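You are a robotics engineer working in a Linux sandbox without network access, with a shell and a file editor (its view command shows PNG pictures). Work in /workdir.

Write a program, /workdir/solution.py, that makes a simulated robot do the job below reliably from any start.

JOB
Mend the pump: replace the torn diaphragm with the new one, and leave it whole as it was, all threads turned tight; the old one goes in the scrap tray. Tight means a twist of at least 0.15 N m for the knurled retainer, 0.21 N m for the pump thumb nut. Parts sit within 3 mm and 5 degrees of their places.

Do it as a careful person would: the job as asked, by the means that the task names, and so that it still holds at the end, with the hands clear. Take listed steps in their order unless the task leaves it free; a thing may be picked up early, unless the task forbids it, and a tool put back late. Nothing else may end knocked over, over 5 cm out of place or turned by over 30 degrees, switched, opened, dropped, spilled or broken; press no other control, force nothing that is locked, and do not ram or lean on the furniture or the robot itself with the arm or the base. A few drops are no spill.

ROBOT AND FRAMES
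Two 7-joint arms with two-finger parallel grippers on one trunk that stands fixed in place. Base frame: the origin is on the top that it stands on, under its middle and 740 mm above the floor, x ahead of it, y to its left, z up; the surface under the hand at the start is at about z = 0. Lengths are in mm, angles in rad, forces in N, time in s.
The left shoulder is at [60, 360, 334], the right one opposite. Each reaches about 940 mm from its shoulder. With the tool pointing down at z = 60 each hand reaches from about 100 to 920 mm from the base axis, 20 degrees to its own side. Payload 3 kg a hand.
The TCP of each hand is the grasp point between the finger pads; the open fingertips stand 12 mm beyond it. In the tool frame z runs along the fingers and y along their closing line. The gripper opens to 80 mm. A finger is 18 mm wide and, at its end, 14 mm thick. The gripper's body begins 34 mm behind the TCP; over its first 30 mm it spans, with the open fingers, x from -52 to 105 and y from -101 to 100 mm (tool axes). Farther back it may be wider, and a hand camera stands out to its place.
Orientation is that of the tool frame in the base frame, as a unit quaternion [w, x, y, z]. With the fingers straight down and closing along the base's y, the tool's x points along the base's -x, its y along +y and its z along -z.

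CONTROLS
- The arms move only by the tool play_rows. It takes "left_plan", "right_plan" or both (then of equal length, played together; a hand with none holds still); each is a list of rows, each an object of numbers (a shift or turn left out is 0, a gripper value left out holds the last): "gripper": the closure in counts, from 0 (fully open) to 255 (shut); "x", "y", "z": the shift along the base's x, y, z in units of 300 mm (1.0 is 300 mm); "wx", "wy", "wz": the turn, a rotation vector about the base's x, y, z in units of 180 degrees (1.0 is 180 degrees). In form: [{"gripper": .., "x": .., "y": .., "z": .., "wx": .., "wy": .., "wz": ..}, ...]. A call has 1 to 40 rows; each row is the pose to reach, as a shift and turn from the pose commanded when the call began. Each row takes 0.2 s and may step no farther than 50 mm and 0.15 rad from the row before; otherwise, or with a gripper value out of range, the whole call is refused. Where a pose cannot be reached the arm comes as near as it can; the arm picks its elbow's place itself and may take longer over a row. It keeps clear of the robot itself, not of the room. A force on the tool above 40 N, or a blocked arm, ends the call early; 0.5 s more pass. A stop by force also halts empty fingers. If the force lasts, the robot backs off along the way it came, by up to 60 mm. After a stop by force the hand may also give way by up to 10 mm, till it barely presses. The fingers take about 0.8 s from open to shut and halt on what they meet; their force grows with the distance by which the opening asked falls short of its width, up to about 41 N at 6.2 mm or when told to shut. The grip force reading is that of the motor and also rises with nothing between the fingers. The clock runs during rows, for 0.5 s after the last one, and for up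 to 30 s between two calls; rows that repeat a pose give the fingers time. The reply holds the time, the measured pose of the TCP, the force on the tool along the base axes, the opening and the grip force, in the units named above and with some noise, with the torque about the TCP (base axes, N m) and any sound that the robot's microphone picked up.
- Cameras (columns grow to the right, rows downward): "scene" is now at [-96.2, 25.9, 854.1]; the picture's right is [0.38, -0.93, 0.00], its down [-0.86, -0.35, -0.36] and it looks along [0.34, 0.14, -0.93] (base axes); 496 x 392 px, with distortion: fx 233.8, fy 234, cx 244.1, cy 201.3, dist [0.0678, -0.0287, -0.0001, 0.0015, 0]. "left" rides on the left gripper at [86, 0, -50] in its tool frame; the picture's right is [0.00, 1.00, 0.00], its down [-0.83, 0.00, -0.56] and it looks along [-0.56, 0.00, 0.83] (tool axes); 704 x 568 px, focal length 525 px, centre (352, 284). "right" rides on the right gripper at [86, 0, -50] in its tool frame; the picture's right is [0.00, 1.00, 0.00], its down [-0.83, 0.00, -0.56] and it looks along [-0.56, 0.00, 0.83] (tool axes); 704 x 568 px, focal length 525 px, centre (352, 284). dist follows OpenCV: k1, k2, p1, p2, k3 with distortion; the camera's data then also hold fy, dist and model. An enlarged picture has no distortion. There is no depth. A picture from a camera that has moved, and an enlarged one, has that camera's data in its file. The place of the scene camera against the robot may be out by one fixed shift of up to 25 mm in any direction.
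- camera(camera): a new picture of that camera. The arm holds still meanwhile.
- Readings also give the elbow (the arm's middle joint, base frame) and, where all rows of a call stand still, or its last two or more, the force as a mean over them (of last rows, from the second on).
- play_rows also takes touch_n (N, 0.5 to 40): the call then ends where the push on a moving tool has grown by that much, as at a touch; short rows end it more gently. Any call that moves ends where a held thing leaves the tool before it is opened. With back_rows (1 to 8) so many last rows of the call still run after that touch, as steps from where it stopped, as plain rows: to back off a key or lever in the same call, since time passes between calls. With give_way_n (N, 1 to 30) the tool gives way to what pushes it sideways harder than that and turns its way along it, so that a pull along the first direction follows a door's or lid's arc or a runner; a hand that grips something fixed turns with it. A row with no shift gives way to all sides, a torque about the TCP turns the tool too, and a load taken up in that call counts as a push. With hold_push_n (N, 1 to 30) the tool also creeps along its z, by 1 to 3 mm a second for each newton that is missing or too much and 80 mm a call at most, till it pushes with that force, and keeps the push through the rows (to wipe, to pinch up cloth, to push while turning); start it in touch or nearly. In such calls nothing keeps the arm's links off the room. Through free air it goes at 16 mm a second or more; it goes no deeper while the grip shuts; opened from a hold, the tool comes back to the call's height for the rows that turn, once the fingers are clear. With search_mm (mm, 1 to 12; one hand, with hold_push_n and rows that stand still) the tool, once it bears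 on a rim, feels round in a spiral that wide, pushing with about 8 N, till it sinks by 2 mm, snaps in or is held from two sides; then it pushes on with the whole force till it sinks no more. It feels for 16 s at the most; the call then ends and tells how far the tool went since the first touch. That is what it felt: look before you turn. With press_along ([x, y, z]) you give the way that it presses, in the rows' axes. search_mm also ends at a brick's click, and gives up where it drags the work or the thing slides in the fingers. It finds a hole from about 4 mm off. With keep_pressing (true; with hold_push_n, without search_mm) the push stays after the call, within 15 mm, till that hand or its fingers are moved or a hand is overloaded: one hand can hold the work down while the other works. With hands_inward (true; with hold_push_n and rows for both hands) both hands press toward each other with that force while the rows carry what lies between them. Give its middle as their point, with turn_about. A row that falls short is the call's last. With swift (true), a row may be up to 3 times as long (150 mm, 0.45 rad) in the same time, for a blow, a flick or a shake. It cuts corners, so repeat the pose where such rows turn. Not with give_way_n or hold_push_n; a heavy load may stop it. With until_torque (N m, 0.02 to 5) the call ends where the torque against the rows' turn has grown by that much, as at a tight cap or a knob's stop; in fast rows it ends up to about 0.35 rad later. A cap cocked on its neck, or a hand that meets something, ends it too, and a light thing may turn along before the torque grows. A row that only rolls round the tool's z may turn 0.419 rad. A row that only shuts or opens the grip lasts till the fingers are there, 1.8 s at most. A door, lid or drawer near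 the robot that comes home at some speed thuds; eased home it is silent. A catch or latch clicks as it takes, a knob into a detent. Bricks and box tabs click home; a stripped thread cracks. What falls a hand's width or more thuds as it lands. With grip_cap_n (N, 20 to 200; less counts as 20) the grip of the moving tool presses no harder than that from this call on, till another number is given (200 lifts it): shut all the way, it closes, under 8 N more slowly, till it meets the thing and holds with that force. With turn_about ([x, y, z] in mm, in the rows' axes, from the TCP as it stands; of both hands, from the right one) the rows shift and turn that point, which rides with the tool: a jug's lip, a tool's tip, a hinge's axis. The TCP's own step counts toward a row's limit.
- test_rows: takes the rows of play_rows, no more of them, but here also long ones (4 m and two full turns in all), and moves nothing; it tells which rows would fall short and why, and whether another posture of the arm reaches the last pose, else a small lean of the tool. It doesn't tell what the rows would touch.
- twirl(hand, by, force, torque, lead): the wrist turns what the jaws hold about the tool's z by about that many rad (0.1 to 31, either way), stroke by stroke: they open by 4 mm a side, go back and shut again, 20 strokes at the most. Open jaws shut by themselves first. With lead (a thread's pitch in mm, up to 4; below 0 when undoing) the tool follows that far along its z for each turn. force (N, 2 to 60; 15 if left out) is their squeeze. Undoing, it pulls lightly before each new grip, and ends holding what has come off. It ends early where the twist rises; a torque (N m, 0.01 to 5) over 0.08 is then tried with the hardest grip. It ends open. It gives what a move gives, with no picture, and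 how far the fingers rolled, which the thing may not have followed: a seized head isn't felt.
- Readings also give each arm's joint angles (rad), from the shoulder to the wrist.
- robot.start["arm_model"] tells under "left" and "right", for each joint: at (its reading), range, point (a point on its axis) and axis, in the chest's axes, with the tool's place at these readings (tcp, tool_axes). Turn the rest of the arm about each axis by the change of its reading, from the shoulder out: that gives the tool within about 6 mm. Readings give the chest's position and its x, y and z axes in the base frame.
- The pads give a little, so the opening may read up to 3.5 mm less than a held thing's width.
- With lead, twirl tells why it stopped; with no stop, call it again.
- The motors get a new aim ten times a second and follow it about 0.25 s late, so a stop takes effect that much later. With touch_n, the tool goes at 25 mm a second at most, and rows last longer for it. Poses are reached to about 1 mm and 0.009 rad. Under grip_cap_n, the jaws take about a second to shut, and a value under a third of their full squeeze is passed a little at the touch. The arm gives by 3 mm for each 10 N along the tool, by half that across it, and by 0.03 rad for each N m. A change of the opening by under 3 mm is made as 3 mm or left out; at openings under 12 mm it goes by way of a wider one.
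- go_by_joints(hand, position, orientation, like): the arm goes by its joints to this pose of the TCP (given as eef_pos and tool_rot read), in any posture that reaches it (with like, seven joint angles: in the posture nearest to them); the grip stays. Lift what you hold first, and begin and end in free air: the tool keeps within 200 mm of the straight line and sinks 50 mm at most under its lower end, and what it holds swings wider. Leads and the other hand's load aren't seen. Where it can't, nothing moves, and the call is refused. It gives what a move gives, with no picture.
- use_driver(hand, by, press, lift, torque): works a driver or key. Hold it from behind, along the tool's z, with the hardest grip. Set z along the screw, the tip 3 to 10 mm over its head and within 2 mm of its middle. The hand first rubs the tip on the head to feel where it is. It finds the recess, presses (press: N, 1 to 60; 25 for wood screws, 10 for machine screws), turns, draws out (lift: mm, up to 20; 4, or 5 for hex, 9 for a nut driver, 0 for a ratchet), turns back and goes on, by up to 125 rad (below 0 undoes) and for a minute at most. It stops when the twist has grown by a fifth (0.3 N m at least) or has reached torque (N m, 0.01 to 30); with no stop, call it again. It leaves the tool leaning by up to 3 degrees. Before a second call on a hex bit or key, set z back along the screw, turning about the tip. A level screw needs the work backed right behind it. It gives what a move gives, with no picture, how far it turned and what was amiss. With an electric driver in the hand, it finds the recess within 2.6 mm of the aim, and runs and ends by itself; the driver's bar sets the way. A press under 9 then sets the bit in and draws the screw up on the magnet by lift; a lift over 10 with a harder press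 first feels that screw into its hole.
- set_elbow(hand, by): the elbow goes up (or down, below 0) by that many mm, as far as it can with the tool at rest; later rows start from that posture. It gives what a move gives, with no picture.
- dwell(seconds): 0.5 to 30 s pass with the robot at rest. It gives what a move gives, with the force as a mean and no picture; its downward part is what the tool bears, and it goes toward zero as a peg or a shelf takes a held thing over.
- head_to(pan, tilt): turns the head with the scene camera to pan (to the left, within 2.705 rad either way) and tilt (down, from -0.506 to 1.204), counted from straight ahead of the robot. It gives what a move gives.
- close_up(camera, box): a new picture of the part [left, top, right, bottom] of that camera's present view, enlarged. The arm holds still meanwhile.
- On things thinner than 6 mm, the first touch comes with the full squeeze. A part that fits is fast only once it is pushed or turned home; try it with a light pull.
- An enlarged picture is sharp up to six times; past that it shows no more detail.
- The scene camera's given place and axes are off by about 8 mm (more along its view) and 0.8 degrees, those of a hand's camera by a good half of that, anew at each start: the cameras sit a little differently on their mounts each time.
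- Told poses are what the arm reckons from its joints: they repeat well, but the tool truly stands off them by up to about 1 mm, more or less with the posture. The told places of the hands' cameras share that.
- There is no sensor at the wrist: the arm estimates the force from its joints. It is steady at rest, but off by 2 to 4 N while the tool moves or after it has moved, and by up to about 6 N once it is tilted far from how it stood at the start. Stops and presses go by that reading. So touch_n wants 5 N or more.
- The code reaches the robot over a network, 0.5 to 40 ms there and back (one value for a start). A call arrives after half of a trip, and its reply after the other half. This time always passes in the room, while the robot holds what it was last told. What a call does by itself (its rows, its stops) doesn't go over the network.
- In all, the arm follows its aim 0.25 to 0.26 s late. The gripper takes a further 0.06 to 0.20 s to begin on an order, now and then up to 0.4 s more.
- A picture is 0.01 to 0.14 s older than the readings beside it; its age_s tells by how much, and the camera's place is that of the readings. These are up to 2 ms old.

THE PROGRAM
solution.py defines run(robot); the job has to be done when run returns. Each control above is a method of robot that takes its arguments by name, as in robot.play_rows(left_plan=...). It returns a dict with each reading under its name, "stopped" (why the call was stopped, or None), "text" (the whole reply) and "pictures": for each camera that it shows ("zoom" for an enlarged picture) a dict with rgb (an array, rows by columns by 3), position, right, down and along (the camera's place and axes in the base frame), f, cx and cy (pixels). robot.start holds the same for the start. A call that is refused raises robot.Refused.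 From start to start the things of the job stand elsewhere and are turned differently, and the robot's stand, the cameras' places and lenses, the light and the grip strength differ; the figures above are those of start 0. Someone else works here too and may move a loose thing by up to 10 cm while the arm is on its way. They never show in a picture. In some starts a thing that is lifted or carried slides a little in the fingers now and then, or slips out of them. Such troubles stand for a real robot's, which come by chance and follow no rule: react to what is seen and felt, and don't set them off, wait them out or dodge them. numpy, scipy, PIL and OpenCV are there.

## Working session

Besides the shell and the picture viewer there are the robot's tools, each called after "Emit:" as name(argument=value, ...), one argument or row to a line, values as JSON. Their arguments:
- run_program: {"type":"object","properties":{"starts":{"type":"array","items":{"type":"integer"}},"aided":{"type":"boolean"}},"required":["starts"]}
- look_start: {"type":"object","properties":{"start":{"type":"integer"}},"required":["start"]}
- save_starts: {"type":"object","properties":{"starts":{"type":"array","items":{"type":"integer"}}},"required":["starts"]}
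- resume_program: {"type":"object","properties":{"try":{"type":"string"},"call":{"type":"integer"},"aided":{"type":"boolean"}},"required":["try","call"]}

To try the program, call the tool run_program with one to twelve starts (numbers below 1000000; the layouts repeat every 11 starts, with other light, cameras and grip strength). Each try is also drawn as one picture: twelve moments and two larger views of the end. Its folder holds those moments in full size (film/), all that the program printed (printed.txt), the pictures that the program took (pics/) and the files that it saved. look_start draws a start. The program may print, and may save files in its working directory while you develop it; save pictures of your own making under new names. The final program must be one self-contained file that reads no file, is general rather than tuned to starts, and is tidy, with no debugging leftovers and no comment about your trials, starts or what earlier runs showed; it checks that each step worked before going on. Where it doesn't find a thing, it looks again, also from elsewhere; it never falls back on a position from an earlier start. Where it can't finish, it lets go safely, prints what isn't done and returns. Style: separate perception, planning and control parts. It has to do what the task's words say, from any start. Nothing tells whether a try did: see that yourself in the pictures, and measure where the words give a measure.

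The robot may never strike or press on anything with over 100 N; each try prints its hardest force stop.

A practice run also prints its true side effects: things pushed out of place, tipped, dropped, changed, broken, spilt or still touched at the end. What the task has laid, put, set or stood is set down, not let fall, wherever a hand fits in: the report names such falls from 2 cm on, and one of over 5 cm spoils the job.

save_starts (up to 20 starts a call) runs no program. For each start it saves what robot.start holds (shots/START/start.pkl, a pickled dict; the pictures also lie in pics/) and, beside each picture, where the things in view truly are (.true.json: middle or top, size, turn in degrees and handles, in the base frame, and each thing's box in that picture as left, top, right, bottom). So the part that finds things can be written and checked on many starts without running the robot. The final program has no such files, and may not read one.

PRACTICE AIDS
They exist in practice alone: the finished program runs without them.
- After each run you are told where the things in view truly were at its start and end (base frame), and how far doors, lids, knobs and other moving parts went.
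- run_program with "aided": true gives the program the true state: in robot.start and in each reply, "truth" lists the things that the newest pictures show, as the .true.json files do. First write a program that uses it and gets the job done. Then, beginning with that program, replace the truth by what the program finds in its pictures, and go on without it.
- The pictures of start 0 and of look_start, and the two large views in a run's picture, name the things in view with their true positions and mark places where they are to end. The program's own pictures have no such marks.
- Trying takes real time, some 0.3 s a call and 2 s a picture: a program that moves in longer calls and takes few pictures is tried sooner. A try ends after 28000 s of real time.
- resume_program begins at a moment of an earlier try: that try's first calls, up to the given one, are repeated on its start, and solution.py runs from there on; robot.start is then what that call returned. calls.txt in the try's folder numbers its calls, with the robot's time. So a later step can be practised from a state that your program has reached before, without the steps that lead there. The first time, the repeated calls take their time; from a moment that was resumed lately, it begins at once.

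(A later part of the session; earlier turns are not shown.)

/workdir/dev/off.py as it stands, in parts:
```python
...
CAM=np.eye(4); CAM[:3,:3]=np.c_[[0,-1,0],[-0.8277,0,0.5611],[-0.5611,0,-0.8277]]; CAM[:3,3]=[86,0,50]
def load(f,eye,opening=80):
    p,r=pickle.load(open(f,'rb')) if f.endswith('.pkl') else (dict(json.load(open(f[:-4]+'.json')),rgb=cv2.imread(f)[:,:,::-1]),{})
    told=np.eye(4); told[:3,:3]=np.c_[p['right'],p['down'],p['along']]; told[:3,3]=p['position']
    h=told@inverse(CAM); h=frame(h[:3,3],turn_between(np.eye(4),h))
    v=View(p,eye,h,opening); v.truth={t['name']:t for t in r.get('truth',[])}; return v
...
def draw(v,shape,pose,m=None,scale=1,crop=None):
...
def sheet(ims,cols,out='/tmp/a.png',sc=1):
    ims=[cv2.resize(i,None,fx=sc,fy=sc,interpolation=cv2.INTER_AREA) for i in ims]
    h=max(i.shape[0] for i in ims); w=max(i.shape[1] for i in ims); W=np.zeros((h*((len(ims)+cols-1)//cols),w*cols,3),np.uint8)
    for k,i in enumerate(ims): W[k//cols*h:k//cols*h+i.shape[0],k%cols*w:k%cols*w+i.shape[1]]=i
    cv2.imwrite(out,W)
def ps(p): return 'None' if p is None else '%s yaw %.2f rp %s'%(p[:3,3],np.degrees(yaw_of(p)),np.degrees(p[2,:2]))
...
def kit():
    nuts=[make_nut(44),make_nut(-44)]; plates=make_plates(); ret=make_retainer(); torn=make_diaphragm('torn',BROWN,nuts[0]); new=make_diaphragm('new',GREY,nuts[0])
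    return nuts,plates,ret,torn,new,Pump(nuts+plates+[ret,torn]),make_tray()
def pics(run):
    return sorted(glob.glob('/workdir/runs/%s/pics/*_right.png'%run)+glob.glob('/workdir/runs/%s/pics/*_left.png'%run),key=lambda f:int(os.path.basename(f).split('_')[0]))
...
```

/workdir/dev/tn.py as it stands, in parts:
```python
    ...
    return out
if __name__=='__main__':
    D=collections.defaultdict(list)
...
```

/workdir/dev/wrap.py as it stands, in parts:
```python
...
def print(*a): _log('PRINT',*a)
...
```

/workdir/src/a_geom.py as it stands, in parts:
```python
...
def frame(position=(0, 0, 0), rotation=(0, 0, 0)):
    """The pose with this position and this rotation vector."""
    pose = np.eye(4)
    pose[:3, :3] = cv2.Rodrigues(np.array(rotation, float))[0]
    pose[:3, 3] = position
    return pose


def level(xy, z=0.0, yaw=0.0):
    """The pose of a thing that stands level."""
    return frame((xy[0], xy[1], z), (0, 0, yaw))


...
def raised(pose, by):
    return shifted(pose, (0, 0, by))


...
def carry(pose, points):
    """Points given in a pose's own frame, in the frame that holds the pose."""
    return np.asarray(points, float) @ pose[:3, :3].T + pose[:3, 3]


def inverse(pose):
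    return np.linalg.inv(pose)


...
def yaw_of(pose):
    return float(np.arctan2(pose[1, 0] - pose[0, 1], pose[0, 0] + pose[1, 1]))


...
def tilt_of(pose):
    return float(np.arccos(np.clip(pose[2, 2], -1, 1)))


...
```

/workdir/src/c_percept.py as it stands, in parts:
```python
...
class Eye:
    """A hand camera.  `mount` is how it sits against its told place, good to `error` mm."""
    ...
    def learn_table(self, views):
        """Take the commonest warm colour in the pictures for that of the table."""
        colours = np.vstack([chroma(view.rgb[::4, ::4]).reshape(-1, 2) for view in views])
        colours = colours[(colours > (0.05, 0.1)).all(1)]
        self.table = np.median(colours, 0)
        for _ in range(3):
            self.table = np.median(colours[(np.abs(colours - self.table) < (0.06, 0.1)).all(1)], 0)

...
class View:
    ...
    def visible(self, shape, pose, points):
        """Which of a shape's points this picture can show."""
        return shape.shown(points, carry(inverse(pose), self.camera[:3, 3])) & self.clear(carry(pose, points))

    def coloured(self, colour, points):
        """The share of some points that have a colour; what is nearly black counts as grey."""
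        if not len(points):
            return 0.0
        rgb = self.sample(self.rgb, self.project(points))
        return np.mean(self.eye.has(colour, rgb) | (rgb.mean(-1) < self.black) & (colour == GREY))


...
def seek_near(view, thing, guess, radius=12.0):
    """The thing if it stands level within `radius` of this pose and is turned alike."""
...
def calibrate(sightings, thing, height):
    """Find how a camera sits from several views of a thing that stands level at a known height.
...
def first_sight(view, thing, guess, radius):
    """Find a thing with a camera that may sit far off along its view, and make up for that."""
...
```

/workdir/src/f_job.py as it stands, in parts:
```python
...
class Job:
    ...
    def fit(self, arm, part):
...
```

```bash
cd /workdir; cat > /tmp/g1.py <<'E'
exec(open('/workdir/dev/off.py').read())
for R in ('036_start102','036_start106'):
    fs=pics(R); out=[]
    for i,f in enumerate(fs):
        j=json.load(open(f[:-4]+'.json')); told=np.eye(4); told[:3,:3]=np.c_[j['right'],j['down'],j['along']]; told[:3,3]=j['position']
        h=told@inverse(CAM); out.append('%d:%s[%.0f %.0f %.0f]'%(i,os.path.basename(f)[:3],*h[:3,3]))
    print(R,' '.join(out[:14]),'...',' '.join(out[52:80]))
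E
python3 /tmp/g1.py; cat runs/036_start102/pics/936_right.json
```

```text
036_start102 0:000[477 77 406] 1:000[463 480 343] 2:005[469 -131 401] 3:009[342 -121 401] 4:012[293 170 401] 5:034[209 104 230] 6:038[210 103 230] 7:042[209 103 230] 8:050[228 68 227] 9:090[287 -101 96] 10:097[187 146 227] 11:132[351 -171 95] 12:139[207 106 205] 13:151[399 -131 94] ... 52:532[206 106 162] 53:541[397 -132 105] 54:547[207 106 192] 55:552[396 -131 106] 56:559[205 105 161] 57:569[397 -131 104] 58:575[206 105 193] 59:580[396 -131 105] 60:587[205 106 161] 61:596[397 -131 105] 62:603[206 106 193] 63:609[396 -131 105] 64:617[206 105 161] 65:626[398 -132 105] 66:633[207 105 193] 67:639[396 -131 105] 68:646[206 106 162] 69:652[207 107 113] 70:662[399 -129 104] 71:669[206 106 192] 72:675[398 -131 105] 73:682[206 106 161] 74:694[397 -131 105] 75:701[206 105 192] 76:706[396 -131 106] 77:713[206 106 163] 78:722[397 -132 106] 79:728[206 106 192]
036_start106 0:000[554 57 355] 1:000[383 551 389] 2:005[468 -131 400] 3:009[341 -121 401] 4:012[291 170 401] 5:037[213 105 230] 6:043[213 103 230] 7:049[212 103 230] 8:058[227 70 226] 9:096[279 -91 95] 10:103[195 153 226] 11:137[343 -162 95] 12:143[211 110 206] 13:157[399 -132 93] ... 52:539[208 109 161] 53:548[398 -132 105] 54:555[209 108 192] 55:561[397 -132 105] 56:569[209 109 161] 57:578[398 -132 105] 58:585[209 109 192] 59:591[397 -132 105] 60:598[209 110 161] 61:608[398 -132 105] 62:615[209 109 192] 63:621[397 -132 105] 64:628[209 108 161] 65:637[398 -132 105] 66:644[209 109 192] 67:650[397 -133 105] 68:658[209 109 161] 69:667[398 -132 104] 70:674[209 109 192] 71:680[398 -131 105] 72:687[209 109 161] 73:697[398 -132 105] 74:704[209 109 192] 75:709[397 -131 105] 76:716[208 109 161] 77:725[398 -132 105] 78:732[209 109 192] 79:737[397 -132 106]
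{"position": [397.2, -217.2, 155.2], "right": [-1.0, 0.0029, 0.0004], "down": [0.0026, 0.826, 0.5636], "along": [0.0013, 0.5636, -0.826], "f": 525.3, "cx": 352.0, "cy": 284.0, "age_s": 0.049}
```

```bash
cd /workdir; cat > /tmp/g2.py <<'E'
exec(open('/workdir/dev/off.py').read())
def replay(R):
    """calibrate as the run did"""
    fs=pics(R); eye=Eye(); nuts,plates,ret,torn,new,pump,tray=kit()
    sv=[load(f,eye) for f in fs[2:5]]; eye.learn_table(sv)
    s=first_sight(sv[2],pump,level((180,220),0,-1.57),160); 
    vs=[load(f,eye) for f in fs[5:8]]; pose=level(vs[1].hand[:2,3],0,yaw_of(vs[1].hand))
    for _ in range(2):
        ss_=list(filter(None,(seek_near(v,pump,pose,25) for v in vs))); pose=calibrate(ss_,pump,0)
    return fs,eye,plates,pose
if __name__=='__main__':
  ims=[]
  for R in ('036_start102','036_start106'):
    fs,eye,plates,pose=replay(R); g=plates[1]; print(R,ps(pose),eye.mount[:3,3])
    for i in (52,56,60,64,68):
        v=load(fs[i],eye,55); hold=frame((0,0,-5))
        spread=(1.5,0.7,3,0.01,0.05,0.01); out=[]
        for slide in (0,3,6,9):
            s=fit([v],g.shape,v.hand@raised(hold,-slide),spread,2.0); h=inverse(v.hand)@s.pose
            face=g.shape.face[v.visible(g.shape,s.pose,g.shape.face)]
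            out.append('%s t%.1f sup %.2f col %.2f'%(h[:3,3].round(1),np.degrees(tilt_of(h)),s.support,v.coloured(g.colour,carry(s.pose,face))))
            if slide==0 and i==52: ims.append(draw(v,g.shape,s.pose,s.matches[0]))
        print(i,out[:3])
  sheet(ims,2)
E
python3 /tmp/g2.py
```

```text
036_start102 [208.55 107.52   0.  ] yaw -62.63 rp [0. 0.] [ 4.06  2.11 -2.94]
52 ['[ 0.2 -0.3 -4.7] t0.9 sup 0.46 col 0.92', '[ 0.  -0.3 -7.3] t1.2 sup 0.31 col 0.95', '[ -0.1   0.  -10.4] t0.2 sup 0.07 col 1.00']
56 ['[ 0.2 -0.2 -4.5] t0.9 sup 0.44 col 0.92', '[ 0.  -0.2 -7. ] t1.2 sup 0.29 col 0.95', '[  0.4   0.1 -10.1] t0.5 sup 0.08 col 1.00']
60 ['[-0.6 -0.2 -5.9] t0.9 sup 0.70 col 0.93', '[-0.2 -0.2 -8.1] t0.1 sup 0.34 col 0.95', '[ -1.   -0.  -11.8] t0.1 sup 0.08 col 1.00']
64 ['[ 0.1 -0.3 -4.2] t0.9 sup 0.44 col 0.92', '[-0.  -0.3 -6.8] t1.3 sup 0.31 col 0.94', '[ -0.   -0.  -10.8] t0.4 sup 0.08 col 1.00']
68 ['[-0.8 -0.2 -5.6] t0.9 sup 0.70 col 0.93', '[ 0.2 -0.2 -7.4] t0.7 sup 0.31 col 0.95', '[ -1.    0.1 -11.7] t0.2 sup 0.07 col 1.00']
036_start106 [211.51 112.18   0.  ] yaw -68.61 rp [0. 0.] [ 0.37  7.25 -2.73]
52 ['[ 0.1 -0.5 -5.2] t2.0 sup 0.37 col 0.94', '[ 0.8  0.3 -6. ] t0.7 sup 0.15 col 1.00', '[ -0.4   0.5 -11.6] t0.6 sup 0.16 col 1.00']
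56 ['[-0.5 -0.4 -4.3] t0.9 sup 0.42 col 0.93', '[ 0.9 -0.1 -6. ] t0.8 sup 0.25 col 1.00', '[ -0.7   0.1 -12.2] t0.6 sup 0.13 col 1.00']
60 ['[-0.9 -0.4 -4.3] t0.7 sup 0.46 col 0.93', '[ 0.9  0.  -6. ] t0.6 sup 0.26 col 1.00', '[ -0.1   0.1 -11.8] t0.9 sup 0.14 col 1.00']
64 ['[-0.2 -0.1 -5.8] t1.5 sup 0.34 col 0.94', '[ 0.5  0.5 -6.5] t0.3 sup 0.21 col 1.00', '[  0.1   0.3 -11.2] t1.5 sup 0.13 col 1.00']
68 ['[-0.4 -0.4 -5.6] t2.4 sup 0.36 col 0.94', '[ 0.9  0.3 -6.1] t0.1 sup 0.21 col 1.00', '[ -0.6   0.3 -12.3] t0.7 sup 0.14 col 1.00']
```

View /tmp/a.png

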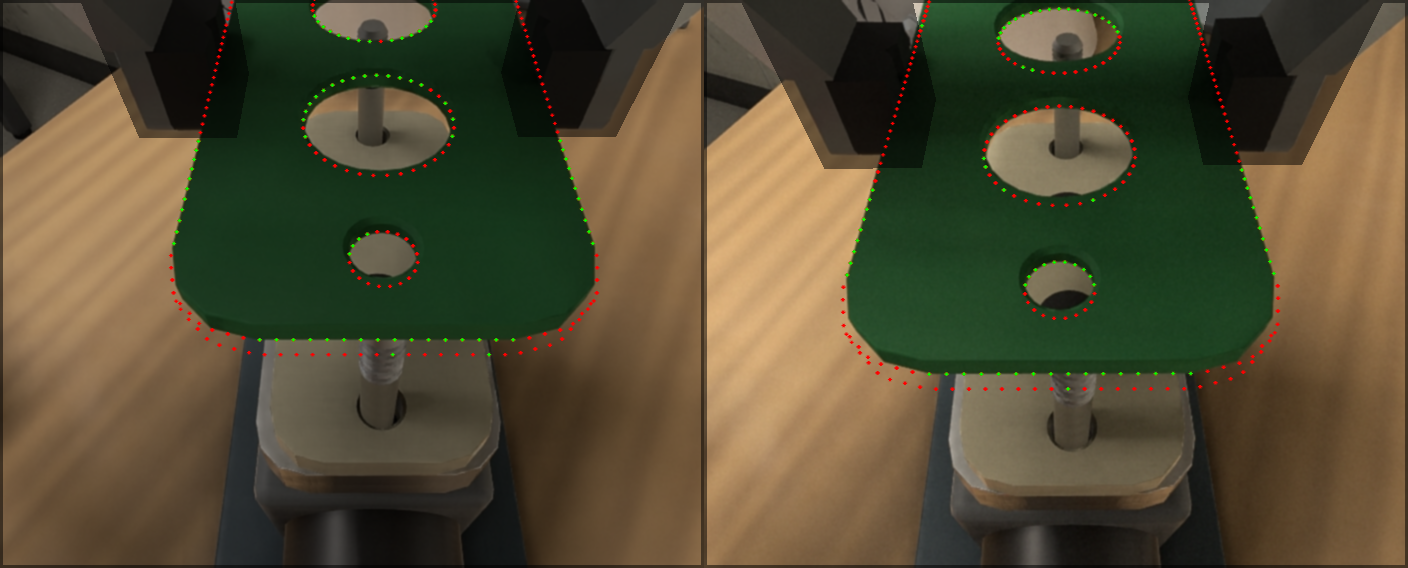

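```bash
cd /workdir && cat /tmp/g2.py && cat dev/off.py && grep -n "def in_hand" -A45 src/c_percept.py
```

```text
exec(open('/workdir/dev/off.py').read())
def replay(R):
    """calibrate as the run did"""
    fs=pics(R); eye=Eye(); nuts,plates,ret,torn,new,pump,tray=kit()
    sv=[load(f,eye) for f in fs[2:5]]; eye.learn_table(sv)
    s=first_sight(sv[2],pump,level((180,220),0,-1.57),160); 
    vs=[load(f,eye) for f in fs[5:8]]; pose=level(vs[1].hand[:2,3],0,yaw_of(vs[1].hand))
    for _ in range(2):
        ss_=list(filter(None,(seek_near(v,pump,pose,25) for v in vs))); pose=calibrate(ss_,pump,0)
    return fs,eye,plates,pose
if __name__=='__main__':
  ims=[]
  for R in ('036_start102','036_start106'):
    fs,eye,plates,pose=replay(R); g=plates[1]; print(R,ps(pose),eye.mount[:3,3])
    for i in (52,56,60,64,68):
        v=load(fs[i],eye,55); hold=frame((0,0,-5))
        spread=(1.5,0.7,3,0.01,0.05,0.01); out=[]
        for slide in (0,3,6,9):
            s=fit([v],g.shape,v.hand@raised(hold,-slide),spread,2.0); h=inverse(v.hand)@s.pose
            face=g.shape.face[v.visible(g.shape,s.pose,g.shape.face)]
            out.append('%s t%.1f sup %.2f col %.2f'%(h[:3,3].round(1),np.degrees(tilt_of(h)),s.support,v.coloured(g.colour,carry(s.pose,face))))
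            if slide==0 and i==52: ims.append(draw(v,g.shape,s.pose,s.matches[0]))
        print(i,out[:3])
  sheet(ims,2)
import pickle, glob, sys, json, time, os
for f in ('a_geom','b_parts','c_percept','d_plan'):
    if os.path.exists('/workdir/src/%s.py'%f): exec(open('/workdir/src/%s.py'%f).read())
np.set_printoptions(suppress=True,precision=2,linewidth=200)
CAM=np.eye(4); CAM[:3,:3]=np.c_[[0,-1,0],[-0.8277,0,0.5611],[-0.5611,0,-0.8277]]; CAM[:3,3]=[86,0,50]
def load(f,eye,opening=80):
    p,r=pickle.load(open(f,'rb')) if f.endswith('.pkl') else (dict(json.load(open(f[:-4]+'.json')),rgb=cv2.imread(f)[:,:,::-1]),{})
    told=np.eye(4); told[:3,:3]=np.c_[p['right'],p['down'],p['along']]; told[:3,3]=p['position']
    h=told@inverse(CAM); h=frame(h[:3,3],turn_between(np.eye(4),h))
    v=View(p,eye,h,opening); v.truth={t['name']:t for t in r.get('truth',[])}; return v
def tp(t): return level(t['centre'],t['foot_top_z'][0],np.radians(t['yaw']))
def draw(v,shape,pose,m=None,scale=1,crop=None):
    im=np.ascontiguousarray(v.rgb[:,:,::-1]).astype(np.uint8); im[v.open==0]//=2
    im=cv2.resize(im,None,fx=scale,fy=scale,interpolation=cv2.INTER_CUBIC)
    px=v.project(carry(pose,shape.points[v.visible(shape,pose,shape.points)]))
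    for p in px: cv2.circle(im,tuple(((p+.5)*scale*16-8).astype(int).tolist()),18,(0,0,255),-1,cv2.LINE_AA,4)
    for p in v.project(carry(pose,shape.edges(carry(inverse(pose),v.camera[:3,3]))[0])): cv2.circle(im,tuple(((p+.5)*scale*16-8).astype(int).tolist()),18,(0,0,255),-1,cv2.LINE_AA,4)
    if m is not None and len(m.points):
        ok=np.abs(m.errors(pose))<max(1,.25*v.pixels_per_mm(carry(pose,(0,0,shape.top))))
        for p in v.project(carry(pose,m.points[ok])): cv2.circle(im,tuple(((p+.5)*scale*16-8).astype(int).tolist()),20,(0,255,0),-1,cv2.LINE_AA,4)
    return np.ascontiguousarray(im[::-1,::-1])
def sheet(ims,cols,out='/tmp/a.png',sc=1):
    ims=[cv2.resize(i,None,fx=sc,fy=sc,interpolation=cv2.INTER_AREA) for i in ims]
    h=max(i.shape[0] for i in ims); w=max(i.shape[1] for i in ims); W=np.zeros((h*((len(ims)+cols-1)//cols),w*cols,3),np.uint8)
    for k,i in enumerate(ims): W[k//cols*h:k//cols*h+i.shape[0],k%cols*w:k%cols*w+i.shape[1]]=i
    cv2.imwrite(out,W)
def ps(p): return 'None' if p is None else '%s yaw %.2f rp %s'%(p[:3,3],np.degrees(yaw_of(p)),np.degrees(p[2,:2]))
def ss(s): return 'None' if s is None else ps(s.pose)+' sup %.2f n %d'%(s.support,sum(m.expected for m in s.matches))
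def kit():
    nuts=[make_nut(44),make_nut(-44)]; plates=make_plates(); ret=make_retainer(); torn=make_diaphragm('torn',BROWN,nuts[0]); new=make_diaphragm('new',GREY,nuts[0])
    return nuts,plates,ret,torn,new,Pump(nuts+plates+[ret,torn]),make_tray()
def pics(run):
    return sorted(glob.glob('/workdir/runs/%s/pics/*_right.png'%run)+glob.glob('/workdir/runs/%s/pics/*_left.png'%run),key=lambda f:int(os.path.basename(f).split('_')[0]))
def pic(run,call):
    import re
    calls=[int(re.search(r'#(\d+)',l).group(1)) for l in open('/workdir/runs/%s/log.txt'%run) if re.search(r'#\d+ camera',l)]
    fs=[f for f in pics(run) if not os.path.basename(f).startswith('000')]
    return fs[len(fs)-len(calls)+calls.index(call)]
def ck(run,step):
    import io,zlib
    for f in ('e_control','f_job'): exec(open('/workdir/src/%s.py'%f).read(),globals())
    class U(pickle.Unpickler):
        def persistent_load(s,p): return None if p=='robot' else globals()[p]
    job=U(io.BytesIO(zlib.decompress(open(glob.glob('/workdir/runs/%s/ck%02d_*'%(run,step))[0],'rb').read()))).load(); job.floor.map=job.floor.map.astype(np.float32)
    job.covers[5].walls=make_plates()[3].walls; job.sighted=[]; job.rooms=[]; return job
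370:def in_hand(view, plate, hold):
371-    """The pose of a held plate in the hand's frame, or None if it is not about as expected."""
372-    spread = (1.5, 0.7, 3, 0.01, 0.05, 0.01)
373-    sighting = best_of(credible(view, plate, fit([view], plate.shape, view.hand @ raised(hold, -slide),
374-                                                 spread, 2.0)) for slide in (0, 3, 6, 9))
375-    return inverse(view.hand) @ sighting.pose if sighting else None
376-
377-
378-def is_upside_down(view, plate, pose):
379-    """Whether a plate lacks the mark of its upper face."""
380-    if plate.badge is None:
381-        return False
382-    red = np.log(view.sample(view.rgb, view.project(carry(pose, plate.badge)))[..., 0] + 8)
383-    return np.median(np.abs(red[:, 3:] - red[:, :-3]).max(1)) < 0.45
384-
385-
386-def is_gone(view, part):
387-    """Whether the bare table shows where a part should be."""
388-    core = carry(part.pose, part.shape.core)
389-    bare = view.clear(core).all() and view.coloured(TABLE, core) > 0.7
390-    return bare and not seek_near(view, part, part.pose)
391-
392-
393-def calibrate(sightings, thing, height):
394-    """Find how a camera sits from several views of a thing that stands level at a known height.
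395-
396-    Gives the thing's pose.
397-    """
398-    matches = [match for sighting in sightings for match in sighting.matches]
399-    views = [match.view for match in matches]
400-    eye, guess = views[0].eye, at_height(sightings[0].pose, height)
401-    spread = (20, 20, 0, 0, 0, 0.1 if thing.period else 0, 3, 3, 9, 0.006, 0.006, 0.006)
402-    values, pose = np.zeros(12), guess
403-    for tolerance in (300, 10, 1.5, 1.0, 0.8):
404-        if tolerance <= 1:
405-            matches = [match_edges(view, thing.shape, pose, 2.5) for view in views]
406-
407-        def errors(x):
408-            eye.mount = frame(x[6:9], x[9:])
409-            return np.concatenate([match.errors(guess @ frame(x[:3], x[3:6])) for match in matches])
410-
411-        values = adjust(errors, values, spread, tolerance)
412-        pose, eye.mount = guess @ frame(values[:3], values[3:6]), frame(values[6:9], values[9:])
413-    eye.error = 0.8 if len(views) > 1 else 3.0
414-    return pose
415-
```

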